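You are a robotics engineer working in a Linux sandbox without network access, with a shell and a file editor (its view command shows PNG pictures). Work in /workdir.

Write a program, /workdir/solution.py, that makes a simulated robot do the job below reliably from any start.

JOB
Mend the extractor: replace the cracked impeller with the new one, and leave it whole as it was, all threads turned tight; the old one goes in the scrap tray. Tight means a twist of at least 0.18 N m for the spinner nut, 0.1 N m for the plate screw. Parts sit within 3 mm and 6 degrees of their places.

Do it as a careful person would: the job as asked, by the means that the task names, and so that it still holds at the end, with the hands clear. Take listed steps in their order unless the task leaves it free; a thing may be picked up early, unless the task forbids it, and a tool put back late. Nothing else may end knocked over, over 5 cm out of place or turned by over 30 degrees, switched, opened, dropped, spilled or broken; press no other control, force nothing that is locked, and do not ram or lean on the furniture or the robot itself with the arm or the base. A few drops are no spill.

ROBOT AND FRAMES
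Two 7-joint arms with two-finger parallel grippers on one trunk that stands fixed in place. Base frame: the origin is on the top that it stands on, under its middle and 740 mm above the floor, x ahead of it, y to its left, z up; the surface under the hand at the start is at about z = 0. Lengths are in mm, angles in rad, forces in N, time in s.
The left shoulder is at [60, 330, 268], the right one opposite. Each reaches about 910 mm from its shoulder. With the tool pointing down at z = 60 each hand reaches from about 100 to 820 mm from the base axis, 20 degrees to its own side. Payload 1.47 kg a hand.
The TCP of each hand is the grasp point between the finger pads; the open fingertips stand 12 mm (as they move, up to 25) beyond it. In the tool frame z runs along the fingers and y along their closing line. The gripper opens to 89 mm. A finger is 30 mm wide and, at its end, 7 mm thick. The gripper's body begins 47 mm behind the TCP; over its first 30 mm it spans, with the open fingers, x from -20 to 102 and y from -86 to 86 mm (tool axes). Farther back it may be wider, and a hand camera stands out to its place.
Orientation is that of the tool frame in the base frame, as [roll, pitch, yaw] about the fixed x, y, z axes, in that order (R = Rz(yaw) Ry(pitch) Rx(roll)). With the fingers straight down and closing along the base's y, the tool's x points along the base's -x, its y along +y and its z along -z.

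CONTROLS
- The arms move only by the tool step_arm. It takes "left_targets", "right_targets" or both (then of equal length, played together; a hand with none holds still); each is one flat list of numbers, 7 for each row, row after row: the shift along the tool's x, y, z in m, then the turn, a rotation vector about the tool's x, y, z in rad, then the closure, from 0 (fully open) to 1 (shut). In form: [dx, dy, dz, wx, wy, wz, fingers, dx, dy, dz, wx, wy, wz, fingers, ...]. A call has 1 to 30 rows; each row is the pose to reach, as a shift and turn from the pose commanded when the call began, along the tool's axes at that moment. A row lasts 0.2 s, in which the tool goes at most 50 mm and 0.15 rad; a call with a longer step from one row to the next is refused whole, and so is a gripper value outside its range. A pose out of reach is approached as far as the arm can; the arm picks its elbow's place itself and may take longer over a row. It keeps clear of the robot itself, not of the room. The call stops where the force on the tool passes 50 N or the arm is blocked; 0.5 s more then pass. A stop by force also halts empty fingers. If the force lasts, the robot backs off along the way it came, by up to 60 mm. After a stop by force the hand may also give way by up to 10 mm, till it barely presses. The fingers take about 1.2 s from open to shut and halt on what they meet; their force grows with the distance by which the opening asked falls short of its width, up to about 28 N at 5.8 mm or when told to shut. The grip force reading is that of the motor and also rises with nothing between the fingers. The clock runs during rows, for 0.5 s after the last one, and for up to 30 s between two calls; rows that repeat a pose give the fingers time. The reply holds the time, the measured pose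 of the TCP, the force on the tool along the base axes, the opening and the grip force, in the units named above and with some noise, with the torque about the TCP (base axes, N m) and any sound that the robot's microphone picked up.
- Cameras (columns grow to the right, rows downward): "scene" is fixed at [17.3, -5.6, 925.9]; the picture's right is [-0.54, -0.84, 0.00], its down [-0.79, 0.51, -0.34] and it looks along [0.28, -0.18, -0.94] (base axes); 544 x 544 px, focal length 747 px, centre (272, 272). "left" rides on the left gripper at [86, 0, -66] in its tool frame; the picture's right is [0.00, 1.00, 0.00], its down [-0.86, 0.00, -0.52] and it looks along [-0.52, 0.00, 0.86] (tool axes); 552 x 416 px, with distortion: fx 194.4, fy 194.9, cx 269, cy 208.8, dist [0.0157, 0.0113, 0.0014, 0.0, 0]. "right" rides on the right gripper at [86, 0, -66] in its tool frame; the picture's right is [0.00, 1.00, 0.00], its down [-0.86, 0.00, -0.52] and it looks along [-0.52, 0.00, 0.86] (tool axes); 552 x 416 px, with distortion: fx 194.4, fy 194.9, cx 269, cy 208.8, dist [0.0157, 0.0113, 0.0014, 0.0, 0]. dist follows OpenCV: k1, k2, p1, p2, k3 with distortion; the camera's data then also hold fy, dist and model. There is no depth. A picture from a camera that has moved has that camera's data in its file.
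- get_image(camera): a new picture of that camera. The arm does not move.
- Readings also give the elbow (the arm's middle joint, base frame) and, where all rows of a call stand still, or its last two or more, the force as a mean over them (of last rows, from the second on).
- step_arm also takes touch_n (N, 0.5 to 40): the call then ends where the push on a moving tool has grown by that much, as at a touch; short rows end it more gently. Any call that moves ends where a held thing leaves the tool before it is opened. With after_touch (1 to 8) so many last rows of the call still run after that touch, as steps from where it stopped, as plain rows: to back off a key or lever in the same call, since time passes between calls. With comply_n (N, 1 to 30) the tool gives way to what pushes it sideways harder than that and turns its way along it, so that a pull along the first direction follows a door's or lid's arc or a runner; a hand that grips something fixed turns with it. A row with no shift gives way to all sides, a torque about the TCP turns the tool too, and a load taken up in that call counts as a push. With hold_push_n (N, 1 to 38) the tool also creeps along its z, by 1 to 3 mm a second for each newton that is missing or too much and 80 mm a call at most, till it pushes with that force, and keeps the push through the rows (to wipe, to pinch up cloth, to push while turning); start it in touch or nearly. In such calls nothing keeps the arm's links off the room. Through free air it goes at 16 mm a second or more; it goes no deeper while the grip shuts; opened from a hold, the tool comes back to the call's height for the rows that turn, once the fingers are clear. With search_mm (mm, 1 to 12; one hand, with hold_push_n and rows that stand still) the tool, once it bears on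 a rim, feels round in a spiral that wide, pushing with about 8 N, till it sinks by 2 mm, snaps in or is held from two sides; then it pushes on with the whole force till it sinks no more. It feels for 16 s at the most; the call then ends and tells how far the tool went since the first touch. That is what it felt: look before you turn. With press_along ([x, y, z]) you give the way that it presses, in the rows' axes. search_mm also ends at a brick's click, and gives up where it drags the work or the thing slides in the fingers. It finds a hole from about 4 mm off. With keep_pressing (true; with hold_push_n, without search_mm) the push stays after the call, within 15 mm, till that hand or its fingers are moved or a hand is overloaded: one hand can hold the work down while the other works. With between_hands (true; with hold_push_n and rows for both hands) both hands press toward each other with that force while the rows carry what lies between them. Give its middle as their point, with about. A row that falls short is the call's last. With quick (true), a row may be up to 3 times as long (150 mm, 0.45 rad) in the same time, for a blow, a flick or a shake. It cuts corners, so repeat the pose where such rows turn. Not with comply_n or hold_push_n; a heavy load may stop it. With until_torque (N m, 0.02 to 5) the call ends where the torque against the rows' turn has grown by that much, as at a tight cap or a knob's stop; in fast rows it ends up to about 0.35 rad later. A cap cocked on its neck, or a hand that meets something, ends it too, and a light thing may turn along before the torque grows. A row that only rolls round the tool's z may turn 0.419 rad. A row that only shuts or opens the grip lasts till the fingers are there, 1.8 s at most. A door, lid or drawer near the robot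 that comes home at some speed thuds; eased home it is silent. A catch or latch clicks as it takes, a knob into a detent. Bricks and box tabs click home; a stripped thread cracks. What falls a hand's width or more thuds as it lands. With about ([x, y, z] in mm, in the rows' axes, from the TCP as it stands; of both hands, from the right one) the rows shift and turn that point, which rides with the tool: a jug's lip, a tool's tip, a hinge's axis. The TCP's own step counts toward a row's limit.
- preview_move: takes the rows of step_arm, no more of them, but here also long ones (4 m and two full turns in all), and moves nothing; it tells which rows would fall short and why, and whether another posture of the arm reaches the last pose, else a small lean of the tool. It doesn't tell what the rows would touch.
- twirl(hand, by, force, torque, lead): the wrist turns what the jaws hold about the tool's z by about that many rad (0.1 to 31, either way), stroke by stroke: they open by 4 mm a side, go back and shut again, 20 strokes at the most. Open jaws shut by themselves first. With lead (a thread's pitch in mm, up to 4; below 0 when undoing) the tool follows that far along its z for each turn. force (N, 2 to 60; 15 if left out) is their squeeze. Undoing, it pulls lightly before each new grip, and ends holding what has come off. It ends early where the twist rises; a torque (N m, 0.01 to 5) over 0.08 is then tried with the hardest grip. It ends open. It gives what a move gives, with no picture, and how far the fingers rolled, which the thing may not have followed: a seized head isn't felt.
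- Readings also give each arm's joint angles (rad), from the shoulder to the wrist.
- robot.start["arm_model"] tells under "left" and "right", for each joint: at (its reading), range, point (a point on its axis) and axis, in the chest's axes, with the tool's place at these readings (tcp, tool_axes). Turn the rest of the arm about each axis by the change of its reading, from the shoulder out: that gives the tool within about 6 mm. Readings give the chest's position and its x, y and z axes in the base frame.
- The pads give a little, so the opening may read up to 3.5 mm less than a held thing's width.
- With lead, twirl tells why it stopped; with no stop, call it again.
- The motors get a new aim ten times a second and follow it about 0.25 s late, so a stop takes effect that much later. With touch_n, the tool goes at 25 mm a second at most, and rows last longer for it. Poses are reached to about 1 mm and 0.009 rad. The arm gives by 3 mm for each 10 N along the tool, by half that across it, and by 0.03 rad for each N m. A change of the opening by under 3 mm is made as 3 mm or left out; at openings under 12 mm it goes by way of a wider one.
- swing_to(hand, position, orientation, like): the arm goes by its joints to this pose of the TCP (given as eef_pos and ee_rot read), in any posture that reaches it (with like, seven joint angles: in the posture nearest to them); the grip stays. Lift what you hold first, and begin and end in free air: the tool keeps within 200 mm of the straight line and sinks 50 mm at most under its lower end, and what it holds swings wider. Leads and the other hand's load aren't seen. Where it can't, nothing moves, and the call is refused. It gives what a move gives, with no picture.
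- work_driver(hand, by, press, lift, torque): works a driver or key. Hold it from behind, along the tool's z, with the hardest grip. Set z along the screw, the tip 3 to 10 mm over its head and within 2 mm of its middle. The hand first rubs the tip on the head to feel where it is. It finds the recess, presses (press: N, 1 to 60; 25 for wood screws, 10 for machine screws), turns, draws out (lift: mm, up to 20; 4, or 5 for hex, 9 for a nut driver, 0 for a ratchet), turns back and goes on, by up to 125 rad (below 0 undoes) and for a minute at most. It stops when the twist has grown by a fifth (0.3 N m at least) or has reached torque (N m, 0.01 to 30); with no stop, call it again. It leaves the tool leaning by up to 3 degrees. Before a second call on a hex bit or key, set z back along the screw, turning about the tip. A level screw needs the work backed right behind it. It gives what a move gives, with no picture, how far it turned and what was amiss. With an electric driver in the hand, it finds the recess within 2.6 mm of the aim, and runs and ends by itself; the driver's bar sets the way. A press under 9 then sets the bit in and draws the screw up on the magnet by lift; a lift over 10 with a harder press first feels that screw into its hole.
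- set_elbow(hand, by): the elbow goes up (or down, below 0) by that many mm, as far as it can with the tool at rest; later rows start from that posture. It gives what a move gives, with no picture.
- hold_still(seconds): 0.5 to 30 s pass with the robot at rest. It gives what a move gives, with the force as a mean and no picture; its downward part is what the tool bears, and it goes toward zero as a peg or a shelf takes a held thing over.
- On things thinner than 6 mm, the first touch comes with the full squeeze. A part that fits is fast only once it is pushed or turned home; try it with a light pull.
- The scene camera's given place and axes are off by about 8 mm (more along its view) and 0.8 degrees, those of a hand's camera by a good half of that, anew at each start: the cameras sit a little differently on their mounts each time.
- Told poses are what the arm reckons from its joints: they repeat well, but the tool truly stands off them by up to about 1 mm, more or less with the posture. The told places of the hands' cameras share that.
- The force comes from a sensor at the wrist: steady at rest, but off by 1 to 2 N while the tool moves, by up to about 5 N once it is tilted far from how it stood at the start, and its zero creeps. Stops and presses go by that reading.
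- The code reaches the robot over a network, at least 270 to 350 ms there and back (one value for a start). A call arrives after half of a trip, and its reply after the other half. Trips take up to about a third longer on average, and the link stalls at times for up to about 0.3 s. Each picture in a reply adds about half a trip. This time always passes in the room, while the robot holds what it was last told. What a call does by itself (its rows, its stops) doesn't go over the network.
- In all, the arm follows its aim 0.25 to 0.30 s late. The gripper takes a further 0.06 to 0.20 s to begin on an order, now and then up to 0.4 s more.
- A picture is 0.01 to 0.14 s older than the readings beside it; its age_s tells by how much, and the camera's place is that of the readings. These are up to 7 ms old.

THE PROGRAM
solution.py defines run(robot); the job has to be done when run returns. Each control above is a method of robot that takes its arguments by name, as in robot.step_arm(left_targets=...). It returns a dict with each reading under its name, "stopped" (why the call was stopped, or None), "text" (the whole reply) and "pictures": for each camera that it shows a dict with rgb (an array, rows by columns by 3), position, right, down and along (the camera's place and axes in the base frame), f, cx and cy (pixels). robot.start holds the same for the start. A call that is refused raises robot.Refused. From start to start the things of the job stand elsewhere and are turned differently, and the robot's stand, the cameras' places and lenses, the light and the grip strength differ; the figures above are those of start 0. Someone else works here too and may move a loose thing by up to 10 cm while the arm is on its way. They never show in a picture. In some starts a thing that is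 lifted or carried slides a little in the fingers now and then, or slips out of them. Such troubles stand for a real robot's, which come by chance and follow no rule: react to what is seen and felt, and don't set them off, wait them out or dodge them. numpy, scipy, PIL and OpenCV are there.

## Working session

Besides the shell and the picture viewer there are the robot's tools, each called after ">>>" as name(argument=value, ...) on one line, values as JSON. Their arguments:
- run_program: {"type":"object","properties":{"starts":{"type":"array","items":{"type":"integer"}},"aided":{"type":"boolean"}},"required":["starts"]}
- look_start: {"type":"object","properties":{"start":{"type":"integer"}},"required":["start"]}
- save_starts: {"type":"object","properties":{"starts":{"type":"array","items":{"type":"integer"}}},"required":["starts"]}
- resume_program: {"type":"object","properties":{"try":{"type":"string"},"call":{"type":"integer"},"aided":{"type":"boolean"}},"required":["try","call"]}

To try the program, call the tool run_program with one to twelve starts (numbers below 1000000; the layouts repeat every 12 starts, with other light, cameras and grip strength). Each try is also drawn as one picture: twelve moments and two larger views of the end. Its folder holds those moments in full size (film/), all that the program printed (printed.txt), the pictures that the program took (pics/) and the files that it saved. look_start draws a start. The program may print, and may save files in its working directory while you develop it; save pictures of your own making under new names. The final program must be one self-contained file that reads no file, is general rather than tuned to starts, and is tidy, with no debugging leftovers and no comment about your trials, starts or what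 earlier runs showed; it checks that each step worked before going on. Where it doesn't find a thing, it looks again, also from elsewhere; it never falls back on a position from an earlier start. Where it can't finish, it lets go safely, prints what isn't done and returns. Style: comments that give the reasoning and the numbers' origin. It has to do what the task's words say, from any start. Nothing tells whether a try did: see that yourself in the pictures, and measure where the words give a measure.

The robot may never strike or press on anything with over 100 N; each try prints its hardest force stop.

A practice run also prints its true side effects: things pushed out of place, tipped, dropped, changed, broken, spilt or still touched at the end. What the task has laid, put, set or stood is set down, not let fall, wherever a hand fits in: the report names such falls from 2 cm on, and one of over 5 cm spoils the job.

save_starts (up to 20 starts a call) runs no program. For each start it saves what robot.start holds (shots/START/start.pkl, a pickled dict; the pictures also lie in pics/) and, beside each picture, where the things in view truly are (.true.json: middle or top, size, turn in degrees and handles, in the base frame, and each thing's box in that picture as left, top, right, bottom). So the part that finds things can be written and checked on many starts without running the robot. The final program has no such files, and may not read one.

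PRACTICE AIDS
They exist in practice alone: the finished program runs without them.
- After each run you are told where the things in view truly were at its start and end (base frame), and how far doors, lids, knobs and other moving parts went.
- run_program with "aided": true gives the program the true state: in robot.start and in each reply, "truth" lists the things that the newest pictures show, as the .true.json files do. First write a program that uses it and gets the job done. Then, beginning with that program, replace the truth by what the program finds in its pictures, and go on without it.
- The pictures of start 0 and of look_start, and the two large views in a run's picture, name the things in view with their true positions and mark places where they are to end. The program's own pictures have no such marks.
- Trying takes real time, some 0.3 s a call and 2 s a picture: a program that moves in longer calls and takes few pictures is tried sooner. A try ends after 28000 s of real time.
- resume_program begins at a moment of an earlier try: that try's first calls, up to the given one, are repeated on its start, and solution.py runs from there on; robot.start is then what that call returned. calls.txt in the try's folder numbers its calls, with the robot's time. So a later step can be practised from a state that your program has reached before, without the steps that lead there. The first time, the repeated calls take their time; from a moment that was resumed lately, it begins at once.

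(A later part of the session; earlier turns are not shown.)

>>> resume_program(try="036_start70", call=47)

```text
start 70: the program ran to its end; ended at 145 s after 33 calls; force stops 0; side effects: none; picture: runs/038_start70/film.png
truly, at the start (base frame, mm): fan housing middle [89.0, -154.0, 31.0], turned -87.0 degrees; new impeller middle [133.0, 2.0, 17.0], turned 165.0 degrees; inlet plate middle [72.0, -155.0, 59.0], turned -87.0 degrees; fan grille middle [72.0, -155.0, 73.0], turned -87.0 degrees; cracked impeller middle [72.0, -155.0, 29.0], turned -87.0 degrees; scrap tray top [227.0, -358.0, 4.0], turned -82.0 degrees; fan leaflet middle [437.0, -250.0, 133.0], turned -85.0 degrees; scrap tray middle [227.0, -358.0, 15.0], turned -82.0 degrees; screwdriver stand middle [43.0, -494.0, 43.0], turned -90.0 degrees
truly, at the end (base frame, mm): fan housing middle [89.0, -154.0, 31.0], turned -87.0 degrees; new impeller middle [133.0, 2.0, 17.0], turned 165.0 degrees; inlet plate middle [72.0, -155.0, 59.0], turned -87.0 degrees; spinner nut middle [72.0, -155.0, 52.0], turned -87.0 degrees; plate screw middle [69.0, -94.0, 51.0], turned -87.0 degrees; plate screw middle [75.0, -216.0, 51.0], turned -87.0 degrees; fan grille middle [72.0, -155.0, 73.0], turned -87.0 degrees; cracked impeller middle [72.0, -155.0, 29.0], turned -87.0 degrees; scrap tray top [227.0, -358.0, 4.0], turned -82.0 degrees; scrap tray middle [227.0, -358.0, 15.0], turned -82.0 degrees; fan leaflet middle [437.0, -250.0, 133.0], turned -85.0 degrees; cross screwdriver middle [70.0, -464.0, 114.0], turned -94.0 degrees; screwdriver stand middle [43.0, -494.0, 43.0], turned -90.0 degrees
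, -0.01], [0.64, 0.77, -0.0], [0.0, -0.0, -1.0]]}
wait [  71.9 -154.9  166.5] [92.7   0.09  0.12] J [ 83. -67.   3. 173.   3.  75. -10.] elbow [  24.9 -578.2  428. ] None
wait [  71.9 -154.9  166.5] [92.7   0.09  0.12] J [ 83. -67.   3. 173.   3.  75. -10.] elbow [  24.9 -578.2  428. ] None
elbow [  71.9 -154.9  166.5] [92.7   0.09  0.12] J [ 83. -67.   3. 173.   3.  75. -10.] elbow [  24.9 -578.2  428. ] None
clock: 101.2
left_eef_pos: [300.0, 330.1, 389.6]
left_ee_rot: [-3.138, 0.0, -0.452]
left_ft_force: [-0.1, -0.3, 0.6]
left_moment: [0.05, 0.0, -0.02]
left_grip_width: 88.8
left_grasp_force: 0.1
left_joint angles: [-0.068, -0.77, 0.038, 2.21, 0.024, 1.7, -0.489]
left_elbow: [-106.0, 317.1, 514.9]
righ
go [  72.3 -154.3  166.3] [92.99 -0.48  8.58] J [ 82. -55.   5. 167.   3.  76.  -9.] elbow [  28.  -537.1  478.8] None
go [  72.1 -154.1  125.2] [92.99 -0.48  8.58] J [ 82. -51.   5. 173.   3.  67.  -9.] elbow [  28.9 -523.8  491.9] None
go [  71.7 -155.   165.9] [92.53 -0.35  8.7 ] J [ 82. -55.   5. 167.   3.  76.  -9.] elbow [  25.1 -536.9  479. ] None
go [  71.8 -154.4  166.1] [92.49 -0.82 16.88] J [ 81. -44.   6. 162.   2.  79.  -8.] elbow [  28.1 -492.8  515. ] None
go [  71.7 -155.2  124.6] [93.   -0.99 17.1 ] J [ 82. -39.   6. 167.   2.  70.  -8.] elbow [  34.  -473.9  527. ] None
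go [  72.2 -155.1  166.1] [92.56 -0.57 17.3 ] J [ 81. -44.   6. 161.   2.  79.  -8.] elbow [  29.9 -491.   516.1] None
go [ 149.3 -149.5  200.2] [64.17 -0.09  0.3 ] J [ 67. -59.  -2. 164.  -2.  75.   2.] elbow [ -28.1 -537.   464. ] None
go [ 200.6 -111.4  200. ] [57.3   0.08  0.08] J [ 62. -43.  -5. 157.  -3.  65.   3.] elbow [  -9.7 -474.1  518.8] None
go [ 200.5 -110.9  130.7] [57.41 -0.03 -0.11] J [ 62. -36.  -5. 166.  -4.  50.   3.] elbow [   1.9 -447.1  536.1] None
go [ 183.8 -137.   199.7] [57.3  -0.09 -0.08] J [ 62. -51.  -4. 162.  -4.  70.   3.] elbow [ -28.1 -505.1  492.1] None
go [ 183.6 -137.   130.7] [57.3  -0.09 -0.08] J [ 61. -45.  -5. 171.  -4.  55.   3.] elbow [ -18.8 -483.   511. ] None
go [ 168.3 -161.5  199.9] [57.3  -0.09 -0.08] J [ 62. -60.  -4. 165.  -3.  75.   4.] elbow [ -44.1 -532.9  460.2] None
go [ 167.4 -161.9  130.3] [57.3  -0.09 -0.08] J [ 61. -56.  -4. 175.  -4.  61.   3.] elbow [ -41.2 -520.   474.1] None
go [ 160.2 -174.1  199.5] [57.3   0.07  0.16] J [ 62. -64.  -4. 166.  -3.  78.   4.] elbow [ -51.1 -544.   442.1] None
go [ 159.6 -174.4  130.2] [57.3   0.15  0.17] J [ 61. -62.  -4. 177.  -4.  65.   3.] elbow [ -51.  -536.1  452.2] None
```

```bash
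cd /workdir && wc -l src/*.py dev/wrap.py && cat build.sh && cat src/a_geo.py src/d_room.py
```

```text
   98 src/a_geo.py
  287 src/b_see.py
   48 src/c_parts.py
  283 src/d_room.py
  158 src/e_arm.py
  249 src/f_hands.py
  633 src/g_job.py
   84 dev/wrap.py
 1840 total
#!/bin/bash
# build.sh final | build.sh STOP [run start step]
cd /workdir
if [ "$1" = final ]; then cat src/*.py > solution.py; else
cat src/*.py dev/wrap.py > solution.py
echo "STOP = ${1:-99}" >> solution.py
if [ -n "$2" ]; then python3 - "$2" "$3" "$4" >> solution.py <<'P'
import sys,pickle
r,s,k=map(int,sys.argv[1:4]); c,b=pickle.load(open(f'/workdir/runs/{r:03d}_start{s}/snaps.pkl','rb'))[k]
print('RESUME =',(b,k)); print('call',c,file=sys.stderr)
P
else echo "RESUME = None" >> solution.py; fi; fi
python3 -m pyflakes solution.py 2>/dev/null; python3 -c "import ast;ast.parse(open('/workdir/solution.py').read())"
"""Mends the extractor fan: grille, plate screws, plate, spinner nut and cracked impeller come
off, the new impeller goes on, and everything goes back in the reverse order.

Lengths are in mm, angles in rad, forces in N, torques in N m.
A tool pose is [x, y, z, yaw, lean x, lean y]: the fingers point down, the hand's camera stands
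toward the azimuth yaw, and the wrist is then tipped toward (lean x, lean y) by that vector's
length. A thing's pose is [x, y, z, yaw] of the middle of its underside.
"""
from itertools import islice

import cv2
import numpy as np
from scipy import ndimage
from scipy.optimize import least_squares
from scipy.spatial import cKDTree
from scipy.spatial.distance import cdist
from scipy.spatial.transform import Rotation

QUARTER = np.pi / 2
OPEN = 89.0
FLIP = np.diag([1.0, -1.0, -1.0])  # from a pose's axes (z up) to the tool's (z along the fingers)


class Trouble(Exception):
    """A step did not work."""


class Stuck(Trouble):
    """A part that should be free is held fast."""


# ---------------------------------------------------------------------------------- geometry

def wrap(angle, period=2 * np.pi):
    return (angle + period / 2) % period - period / 2


def heading(angle):
    return np.array([np.cos(angle), np.sin(angle)])


def pose(xy, z, yaw, lean=(0.0, 0.0)):
    return np.array([xy[0], xy[1], z, yaw, lean[0], lean[1]], float)


def at_height(p, z):
    p = np.array(p, float)
    p[..., 2] = z
    return p


def tipping(lean):
    """Rotations that tip the vertical toward each lean vector."""
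    flat = np.reshape(lean, (-1, 2))
    turns = Rotation.from_rotvec(np.c_[-flat[:, 1], flat[:, 0], np.zeros(len(flat))])
    return turns.as_matrix().reshape(np.shape(lean)[:-1] + (3, 3))


def frame(p):
    """The axes of one pose or many, as columns, with z up."""
    c, s = np.cos(p[..., 3]), np.sin(p[..., 3])
    o = np.zeros_like(c)
    return tipping(p[..., 4:6]) @ np.stack([c, -s, o, s, c, o, o, o, o + 1], -1).reshape(c.shape + (3, 3))


def pose_of(position, axes, near_yaw):
    """The pose with these axes; of the yaws a full turn apart, the one nearest near_yaw."""
    lean = axes[:2, 2] / np.sinc(np.arccos(np.clip(axes[2, 2], -1, 1)) / np.pi)
    x = tipping(lean).T @ axes[:, 0]
    return pose(position, position[2], near_yaw + wrap(np.arctan2(x[1], x[0]) - near_yaw), lean)


def place(p, points):
    """Points given in the axes of pose p, in the base frame."""
    return p[:3] + np.asarray(points, float) @ frame(p).T


def compose(a, b):
    """Pose b, given in the axes of pose a, in the base frame."""
    return pose_of(place(a, b[:3]), frame(a) @ frame(b), a[3] + b[3])


def inverse(p):
    return pose_of(-p[:3] @ frame(p), frame(p).T, -p[3])


def line(a, b, step=30.0, turn=0.13):
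    """Poses from a (left out) to b, at most step mm and turn rad apart."""
    d = b - a
    n = max(1, np.linalg.norm(d[:3]) / step, np.linalg.norm(d[3:]) / turn)
    n = int(np.ceil(n - 1e-9))
    return a + d * np.arange(1, n + 1)[:, None] / n


def polyline(points, step=30.0, turn=0.13):
    return np.vstack([line(a, b, step, turn) for a, b in zip(points[:-1], points[1:])])


# ---------------------------------------------------------------------------------- the room

MAP = grid((160, 0), (500, 760), 5, 0)  # all of the table that a hand can reach
EASEL = (210.0, 193.0, 265.0)  # the leaflet's easel: half width, depth, height


def table_map(views):
    """Which cells of MAP show bare table, and which were seen at all.

    The table's colour is the commonest one ahead of the robot. Ratios of colours stay the same
    in shadow, and tell it from the stand and everything white. The floor is much like it, so the
    map ends where the smooth area does: at the step in brightness along the table's edges.
    """
    ahead = (MAP[..., 0] > 100) & (MAP[..., 0] < 340) & (np.abs(MAP[..., 1]) < 450)
    seen, bare, smooth = np.zeros((3, *MAP.shape[:2]))
    for view in views:
        pixels = view.project(MAP)
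        visible = view.sees(pixels)
        image = np.log(cv2.GaussianBlur(view.rgb, (0, 0), 1.2) + 5)
        steps = view.sample(cv2.morphologyEx(image[..., 1], cv2.MORPH_GRADIENT, np.ones((5, 5))), pixels)
        red, green, blue = np.moveaxis(view.sample(image, pixels), -1, 0)
        colour = np.stack([red - green, green - blue, green], -1)
        off = colour - np.median(colour[visible & ahead], 0)
        alike = visible & np.all(np.abs(off - [0.01, 0.01, -0.25]) < [0.055, 0.08, 0.8], -1)
        seen += visible
        bare += alike
        smooth += alike & (steps < 0.09)

    def area(votes):  # a cell may be hidden from most sides
        cells = ndimage.binary_opening(votes >= np.maximum(0.3 * seen, 1), np.ones((4, 4)))
        labels, _ = ndimage.label(cells)
        return np.isin(labels, labels[ahead & cells])

    core = area(smooth)
    rows, columns = (np.flatnonzero(core.sum(axis) > 35) for axis in (1, 0))
    bounds = np.zeros_like(core)
    bounds[rows[0]:rows[-1] + 1, columns[0]:columns[-1] + 1] = True
    return area(bare * bounds), seen > 0


def find_easel(table, seen):
    """The middle of the easel's front foot, with yaw pointing to its back, and the match's score.

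    In the table map it is the one straight-edged blank of its width with table on three sides.
    """
    signs = np.where(table, -1, 1).astype(np.float32) * seen
    spots = grid((0, 0), 260, 5, 0)
    best = (0.0, None)
    for yaw in np.arange(0, 2 * np.pi, 0.04):
        x, y = np.moveaxis(np.abs((spots @ frame(pose((0, 0), 0, yaw)))[..., :2] - [40, 0]), -1, 0)
        inside = (x < 40) & (y < EASEL[0])
        front = ~inside & (y < EASEL[0]) & (x < 70) & (spots[..., :2] @ heading(yaw) < 0)
        ends = (x < 40) & (y >= EASEL[0]) & (y < EASEL[0] + 40)
        shape = inside / inside.sum() - 0.6 * front / front.sum() - 0.4 * ends / ends.sum()
        match = cv2.filter2D(signs, -1, shape.astype(np.float32) / 2, borderType=cv2.BORDER_CONSTANT)
        cell = np.unravel_index(match.argmax(), match.shape)
        if match[cell] > best[0]:
            best = (float(match[cell]), pose(MAP[cell], 0, yaw))
    return best[1], best[0]


def find_stand(views, stand):
    """The stand's pose, and in how many pictures the driver shows in it.

    The driver is the one upright thing that is red at its cap, dark below and red again at its
    collar. The stand's base then lies on that side of it where the pictures show most wood.
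    """
    votes = 0
    for view in views:
        pixels = [view.project(MAP + [0, 0, z]) for z in (205, 160, 124)]
        cap, shank, collar = (view.sample(view.plane("red"), p) for p in pixels)
        dark = 110 + view.sample(view.plane("dark"), pixels[1])
        likeness = np.min([cap / 70, collar / 50, dark / 30, (30 - shank) / 20], 0).clip(0, 1) * view.sees(pixels[0])
        votes += cv2.blur(cv2.dilate(cv2.blur(np.float32(likeness), (3, 3)), np.ones((4, 4), np.uint8)), (4, 4))
    bore = MAP[np.unravel_index(votes.argmax(), votes.shape)]
    base = grid((0, 0), stand.half - 5, 8, 12).reshape(-1, 3)

    def wood(at):
        pixels = [(view, view.project(place(at, base))) for view in views]
        return np.mean(np.concatenate([[0]] + [view.sample(view.plane("wood"), p)[view.sees(p)] for view, p in pixels]))

    poses = [compose(pose(bore, 0, yaw), pose(np.negative(BORE), 0, 0)) for yaw in np.arange(-np.pi, np.pi, 0.1)]
    return max(poses, key=wood), float(votes.max())


def find_spout(views, at):
    """Of the four quarter turns of the fan's pose, the one that puts the spout where the pictures show it."""
    x, y, half_x, half_y, top = SPOUT
    spots = grid((x, y + 8), (half_x + 14, half_y + 6), 3, top).reshape(-1, 3)
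    out = np.max(np.abs(spots[:, :2] - [x, y]) - [half_x, half_y], 1)

    def contrast(turned):
        gains = [0]
        for view in views:
            pixels = view.project(place(turned, spots))
            white, seen = view.sample(view.plane("white"), pixels), view.sees(pixels)
            if seen.mean() > 0.8:
                gains.append(white[seen & (out < -4)].mean() - white[seen & (out > 4)].mean())
        return np.mean(gains)

    return max((at + [0, 0, 0, k * QUARTER, 0, 0] for k in range(4)), key=contrast)


def hand_balls(width):
    """Balls (x, y, height over the TCP, radius) that fill the hand, its camera and the wrist."""
    side, tip = width / 2, 15 - finger_reach(width)
    return np.array([(0, s * y, z, r) for s in (-1, 1) for y, z, r in
                     ((side, tip, 15), (side + 8, 22, 16), (side + 22, 47, 22), (34, 85, 32))]
                    + [(0, 0, 78, 42), (0, 0, 125, 48), (0, 0, 175, 48), (0, 0, 235, 52),
                       (86, 0, 70, 22), (60, 0, 108, 18)], float)


def arm_balls(arm, poses, width):
    """Centres (pose, ball, xyz) and radii of balls on the hand and the forearm, and the arm's slack.

    The slack is how far each pose lies inside the arm's range, in mm or the like. The wrist
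    stands 247 over the TCP and 76 toward the shoulder; upper arm and forearm are 298 and 351
    long, and the elbow's stop keeps the wrist 100 from the shoulder.
    """
    axes, hand = frame(poses), hand_balls(width)
    up = axes[..., 2]
    wrist = poses[:, :3] + 247 * up
    out = (wrist - arm.shoulder) * [1, 1, 0]
    radius = np.linalg.norm(out, axis=1)
    out /= radius[:, None] + 1e-9
    azimuth = np.arctan2(out[:, 1], out[:, 0])
    wrist -= 76 * (out - np.sum(out * up, 1, keepdims=True) * up)
    offset = wrist - arm.shoulder
    span = np.linalg.norm(offset, axis=1)
    rise = (np.arctan2(offset[:, 2], np.sum(offset * out, 1))
            + np.arccos(np.clip((298 ** 2 + span ** 2 - 351 ** 2) / (2 * 298 * span), -1, 1)))
    elbow = arm.shoulder + 298 * (np.cos(rise)[:, None] * out + np.sin(rise)[:, None] * [0, 0, 1])
    forearm = wrist[:, None] + np.linspace(0, 1, 5)[:, None] * (elbow - wrist)[:, None]
    centres = np.concatenate([poses[:, None, :3] + hand[:, :3] @ axes.transpose(0, 2, 1), forearm], 1)
    twist = np.abs(poses[:, 3] - azimuth)
    slack = np.min([640 - span, span - 98, radius - 90, 100 * (3.3 - twist), 100 * (2.7 - np.abs(azimuth))], 0)
    return centres, np.r_[hand[:, 3], np.full(5, 58.0)], slack


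def rod_distance(points, a, b):
    a, along = np.array(a, float), np.subtract(b, a)
    t = np.clip((points - a) @ along / (along @ along), 0, 1)
    return np.linalg.norm(points - a - t[..., None] * along, axis=-1)


def base_distance(points, arm):
    return rod_distance(points, arm.shoulder * [1, 1, 0], arm.shoulder + [0, 0, 20]) - 66


class Room:
    """Everything that a hand or its load must keep clear of."""

    def __init__(self, arms, parts):
        self.arms, self.parts = arms, parts
        self.easel = self.table = None
        self.walls = (-np.inf, np.inf, np.inf)
        self.known_free = max(arm.aim[0] for arm in arms) + 50  # no wall stands where a hand started

    def survey(self, views):
        """Maps the table's top and the easel, once the parts are known."""
        self.easel, self.walls = None, (-np.inf, np.inf, np.inf)
        self.table, seen = table_map(views)
        hidden = self.distance(MAP) < 20
        easel, score = find_easel(self.table, seen & ~hidden)
        self.easel = easel if score > 0.72 else None
        x, y, _ = MAP[self.table].T
        self.walls = y.min(), y.max(), max(x.max(), self.known_free)  # one may stand at each edge
        self.table |= hidden & np.all((MAP >= [x.min(), y.min(), 0]) & (MAP <= [x.max(), y.max(), 0]), -1)

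    def table_room(self, points):
        """How far the points lie inside the bare table."""
        cells = np.round((points[..., 1::-1] - MAP[0, 0, 1::-1]) / 5)
        room = 5 * ndimage.distance_transform_edt(np.pad(self.table, 1))
        return ndimage.map_coordinates(room, np.moveaxis(cells + 1, -1, 0), order=0)

    def distance(self, points, near=None, bases=True):
        """From points to the nearest fixture or part, but for held parts and those stacked at near."""
        right, left, ahead = self.walls
        gaps = [points[..., 1] - right, left - points[..., 1], ahead - points[..., 0]]
        boxes = [(pose((0, 0), 0, 0), (-22, 0, 84, 45, 112))]  # the foot and plate of the robot's mast
        for part in self.parts:
            at, held = part.at, any(arm.load is part for arm in self.arms)
            if at is not None and not held and (near is None or cdist([at[:2]], np.atleast_2d(near)[:, :2]).min() > 30):
                boxes += [(at, box) for box in part.boxes]
        for at, (x, y, half_x, half_y, top) in boxes:
            flat = points[..., :2] - at[:2]
            out = np.stack([np.abs(flat @ heading(at[3]) - x) - half_x,
                            np.abs(flat @ heading(at[3] + QUARTER) - y) - half_y, points[..., 2] - at[2] - top])
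            gaps.append(np.linalg.norm(np.maximum(out, 0), axis=0) + np.minimum(out.max(0), 0))
        if self.easel is not None:
            half, depth, height = EASEL
            flat = points[..., :2] - self.easel[:2]
            back, aside = flat @ heading(self.easel[3]), flat @ heading(self.easel[3] + QUARTER)
            over = (points[..., 2] * depth - back * height) / np.hypot(depth, height)
            gaps.append(np.max([np.abs(aside) - half, over, -back, points[..., 2] - height], 0) - 5)
        gaps.append(rod_distance(points, (0, 0, 100), (-150, 0, 800)) - 24)  # the mast's pole
        gaps += [base_distance(points, arm) for arm in self.arms if bases]
        return np.min(gaps, 0)

    def clearance(self, arm, poses, width, near=None, other=None, with_load=False):
        """How much room the arm has in each pose, with the other hand at rest or at (pose, width)."""
        poses = np.atleast_2d(poses)
        centres, radii, slack = arm_balls(arm, poses, width)
        if with_load and arm.load is not None:
            outline = place(arm.held, arm.load.outline)
            centres = np.concatenate([poses[:, None, :3] + outline @ frame(poses).transpose(0, 2, 1), centres], 1)
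            radii = np.r_[np.zeros(len(outline)), radii]
        other_pose, other_width = other or (arm.other.rest, OPEN)
        theirs, sizes, _ = arm_balls(arm.other, other_pose[None], other_width)
        # Its upper arm starts from a link that stands out toward the robot's middle.
        link = arm.other.shoulder + [*(80 * heading(arm.other.azimuth(other_pose) - arm.other.side * QUARTER)), 5]
        theirs = np.vstack([theirs[0], np.linspace(link, theirs[0, -1], 4)])
        between = cdist(centres.reshape(-1, 3), theirs) - np.r_[sizes, np.full(4, 60)]
        own = base_distance(centres, arm)
        own[:, -5:] = np.inf  # the forearm folds over its own base as far as the elbow's stop lets it
        gaps = np.min([self.distance(centres, near, bases=False), own, base_distance(centres, arm.other),
                       between.min(1).reshape(own.shape)], 0) - radii
        return np.minimum(gaps.min(1), slack)

    def routes(self, arm, start, goal, width, other):
        """Clear ways past the other hand at (pose, width) as lists of corners, the quickest first; low ones for a load."""
        def room(poses):
            return self.clearance(arm, poses, width, other=other, with_load=True).min()

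        margin = min(12.0, room([start, goal]) - 1)
        low, top = sorted([start[2], goal[2]])
        levels = [top] + [z for z in np.arange(100, 420, 40.0) if z > low and abs(z - top) > 10]
        ways = [[start, goal], [start, at_height(start, goal[2]), goal], [start, at_height(goal, start[2]), goal]]
        widest = max(abs(start[1]), abs(goal[1]), 330)
        for z in levels:
            ends = at_height(start, z), at_height(goal, z)
            ways.append([start, *ends, goal])
            for x in (150, 230, 310, 390):
                for y in np.arange(-480.0, 481, 80):
                    if abs(y) <= widest:
                        for yaw in ((start[3] + goal[3]) / 2, arm.azimuth((x, y))):
                            ways.append([start, ends[0], pose((x, y), z, yaw), ends[1], goal])

        def cost(way):
            steps = np.diff(way, axis=0)
            rows = np.maximum(np.linalg.norm(steps[:, :3], axis=1) / 40, np.linalg.norm(steps[:, 3:], axis=1) / 0.14)
            return np.sum(rows + 1.5 * (rows > 0)) + (way[1][2] / 15 if arm.load is not None and len(way) > 3 else 0)

        for way in sorted(ways, key=cost):
            if room(way) >= margin and room(polyline(way, 15, 0.15)) >= margin:
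                yield way

    def free_spots(self, arm, part, near, turn):
        """Poses for the part on bare table, within the arm's easy reach, nearest to near first.

        turn is the part's yaw in the hand, which faces away from its shoulder, more or less.
        """
        spots = MAP[::4, ::4].reshape(-1, 3)
        reach = arm.radius(spots.T)
        spots = spots[(reach > 220) & (reach < 620) & (spots[:, 0] > 80) & (self.table_room(spots) > 50)]
        poses = np.array([pose(spot, 0, arm.azimuth(spot) + turn + aside) for spot in spots for aside in (0, 0.5, -0.5)])
        poses = poses.reshape(-1, 6)
        cover = np.vstack([part.outline, part.outline / 2, [(0, 0, 0)]])
        cover = poses[:, None, :3] + cover @ frame(poses).transpose(0, 2, 1)
        room = np.minimum(self.table_room(cover), self.distance(cover)).min(1, initial=40)
        cost = np.linalg.norm(poses[:, :2] - near[:2], axis=1) - 6 * room
        for at in poses[np.argsort(cost + 1e4 * (room < 18), kind="stable")][:np.sum(room >= 18)]:
            tool = pose(at, part.grip_height, at[3] - turn)
            if self.clearance(arm, [tool, tool + [0, 0, 90, 0, 0, 0]], OPEN).min() > 20:
                yield at

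    def slides(self, housing, margin):
        """Ways along which the fan can be slid, as lists of shifts from where it is, the shortest first."""
        start, shifts = housing.pose, grid((0, 0), 200, 10, 0)
        outline = place(start, np.vstack([housing.outline, square(SPOUT[2:4], 0, 3)[0] + [*SPOUT[:2], 0]]))
        points = shifts[:, :, None] + outline
        room, first = self.distance(points, start).min(-1), (len(shifts) // 2,) * 2
        free = (room >= min(room[first] - 1, margin)) & (self.table_room(points) > 0).all(-1)
        ways = [[first]]
        for way in ways:
            yield [pose(shifts[cell], 0, 0) for cell in way]
            for step in ((0, 1), (1, 0), (0, -1), (-1, 0), (1, 1), (-1, 1), (1, -1), (-1, -1)):
                cell = tuple(np.clip(np.add(way[-1], step), 0, len(shifts) - 1))
                if free[cell] and cell != first:
                    free[cell] = False
                    ways.append([*way, cell])
```

```bash
cd /workdir && cat src/e_arm.py
```

```text
# ---------------------------------------------------------------------------------- the arms

class Arm:
    """One arm: turns absolute poses into the relative rows of step_arm and keeps the readings.

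    aim is the pose last commanded; load is the part in the fingers and held its pose in the hand.
    """

    def __init__(self, robot, name):
        self.robot, self.name, self.reply = robot, name, robot.start
        model = robot.start["arm_model"][name]
        self.shoulder = np.add(robot.start["chest position"], model["point"][0])
        self.side = np.sign(self.shoulder[1])
        self.rest = pose((300, 330 * self.side), 390, -0.45 * self.side)
        # Which way round the wrist is wound shows only in the last joint's reading.
        wound = self.azimuth(self.read("eef_pos")) - model["axis"][0][2] * self.read("joint angles")[6]
        self.aim = pose((0, 0), 0, wound)
        self.aim = self.pose
        self.opening = OPEN
        self.mount, self.idle = np.zeros(6), 0.0
        self.load = self.held = self.other = None

    def read(self, key):
        return np.array(self.reply[f"{self.name}_{key}"], float)

    @property
    def pose(self):
        axes = Rotation.from_euler("xyz", self.read("ee_rot")).as_matrix() @ FLIP
        return pose_of(self.read("eef_pos"), axes, self.aim[3])

    @property
    def width(self):
        return float(self.read("grip_width"))

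    @property
    def push(self):
        """The force with which the tool bears down; below 0 it pulls."""
        return float(self.read("ft_force")[2])

    def azimuth(self, point):
        return np.arctan2(point[1] - self.shoulder[1], point[0] - self.shoulder[0])

    def radius(self, point):
        return np.hypot(point[0] - self.shoulder[0], point[1] - self.shoulder[1])

    def unwound(self, point, yaw):
        """Of the yaws a full turn apart, the one that twists the wrist least at that point."""
        return self.azimuth(point) + wrap(yaw - self.azimuth(point))

    def carrying(self, poses):
        """The tool poses that put the load at these poses."""
        grip = inverse(self.held)
        return np.reshape([compose(p, grip) for p in np.atleast_2d(poses)], np.shape(poses))

    def load_pose(self):
        return compose(self.pose, self.held)

    @property
    def load_yaw(self):
        return compose(self.aim, self.held)[3]

    def rows(self, poses):
        start = frame(self.aim) @ FLIP
        shifts = (poses[:, :3] - self.aim[:3]) @ start / 1000
        turns = Rotation.from_matrix(start.T @ frame(poses) @ FLIP).as_rotvec()
        # A rotation vector flips at half a turn; the rows must run on through it.
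        flipped = turns[:, 2] * (poses[:, 3] - self.aim[3]) > 1
        turns[flipped] *= 1 - 2 * np.pi / np.linalg.norm(turns[flipped], axis=1, keepdims=True)
        return {self.name + "_targets": np.c_[shifts, turns, np.full(len(poses), 1 - self.opening / OPEN)].ravel().tolist()}

    def reaches(self, way):
        """Whether the arm can go from its aim along these corners."""
        for count in (30, 12):
            poses = polyline([self.aim, *way], 40, 0.5)
            poses = poses[np.unique(np.linspace(0, len(poses) - 1, count).round().astype(int))]
            try:
                return "would fall short" not in self.robot.preview_move(**self.rows(poses))["text"]
            except self.robot.Refused:
                pass
        return False

    def play(self, poses, **options):
        """Goes through the poses; tells whether a touch or twist that was asked for ended it."""
        poses = np.array(poses, ndmin=2)
        for batch in np.array_split(poses, np.ceil(len(poses) / 30)):
            path = [self.aim, *batch]
            if "hold_push_n" in options:
                options["press_along"] = (-frame(self.aim)[2] @ FLIP).tolist()
            self.reply = self.robot.step_arm(**self.rows(batch), **options)
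            stopped, self.aim = self.reply["stopped"], batch[-1].copy()
            if stopped or "out of reach" in self.reply["text"]:
                # After a touch the commanded pose lies on the path; after other stops it is the measured one.
                path = polyline(path, 0.5)
                off = path - self.pose
                self.aim = path[np.argmin(np.linalg.norm(off[:, :3], axis=1) + 20 * np.abs(wrap(off[:, 3])))]
                if not stopped or "row's line" not in stopped:
                    self.aim = self.pose
                if not stopped or "asked" not in stopped:
                    raise Trouble(f"{self.name} hand: {stopped or 'a pose was out of reach'}")
                return True
            if "hold_push_n" in options:  # the push stays, and the arm gives by 0.3 mm for each N
                poses[:, 2] += self.pose[2] - 0.3 * self.push - self.aim[2]
                self.aim = batch[-1].copy()
            elif np.linalg.norm(self.read("ft_force")) < 2:
                self.aim += 0.25 * (self.pose - self.aim)  # wears off what earlier stops left unknown
        return False

    def move(self, goal, step=30.0, **options):
        return self.play(line(self.aim, goal, step), **options)

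    def rise(self, by, step=20.0, **options):
        return self.move(at_height(self.aim, self.aim[2] + by), step, **options)

    def wait(self, rows=3, **options):
        self.play([self.aim] * rows, **options)

    def align(self, goal):
        """Comes down to a pose in free air, and once more where the joints' play left the load off it."""
        point, aim = (0, 0, 0) if self.load is None else self.held[:3], goal
        for _ in range(3):
            self.play([*line(self.aim, at_height(aim, aim[2] + 3), 15), aim, aim])
            miss = place(goal, point) - place(self.pose, point)
            if np.hypot(*miss[:2]) < 0.5:
                break
            aim = self.aim + 0.8 * np.r_[miss, goal[3] - self.pose[3], 0, 0]

    def grip(self, opening):
        if opening != self.opening:
            self.opening = opening
            self.play(self.aim)

    def roll(self, axis, yaw, step, climb=0.0, rest=1, **options):
        """Turns the load to this yaw about the upright axis, step rad a row at most, and rests for some rows."""
        start = compose(self.aim, self.held)
        ends = pose(axis, start[2], start[3]), pose(axis, start[2] + climb, yaw)
        rows = self.carrying(line(*ends, turn=step))
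        try:
            return self.play([*rows, *[rows[-1]] * rest], **options)
        except self.robot.Refused:  # only a tool that rolls about its own z may take steps over 0.15 rad
            if step <= 0.14:
                raise
            return self.roll(axis, yaw, 0.14, climb, rest, **options)

    def look(self):
        return View(self.robot.get_image(camera=self.name)["pictures"][self.name], self.pose, self.width, self.mount)

    def twist(self, samples=1):
        """The torque on the tool about the vertical since the last tare, as a mean."""
        readings = [self.read("moment")[2]]
        for _ in range(samples - 1):
            self.wait(2)
            readings.append(self.read("moment")[2])
        return float(np.mean(readings)) - self.idle

    def tare(self):
        self.idle += self.twist()
```

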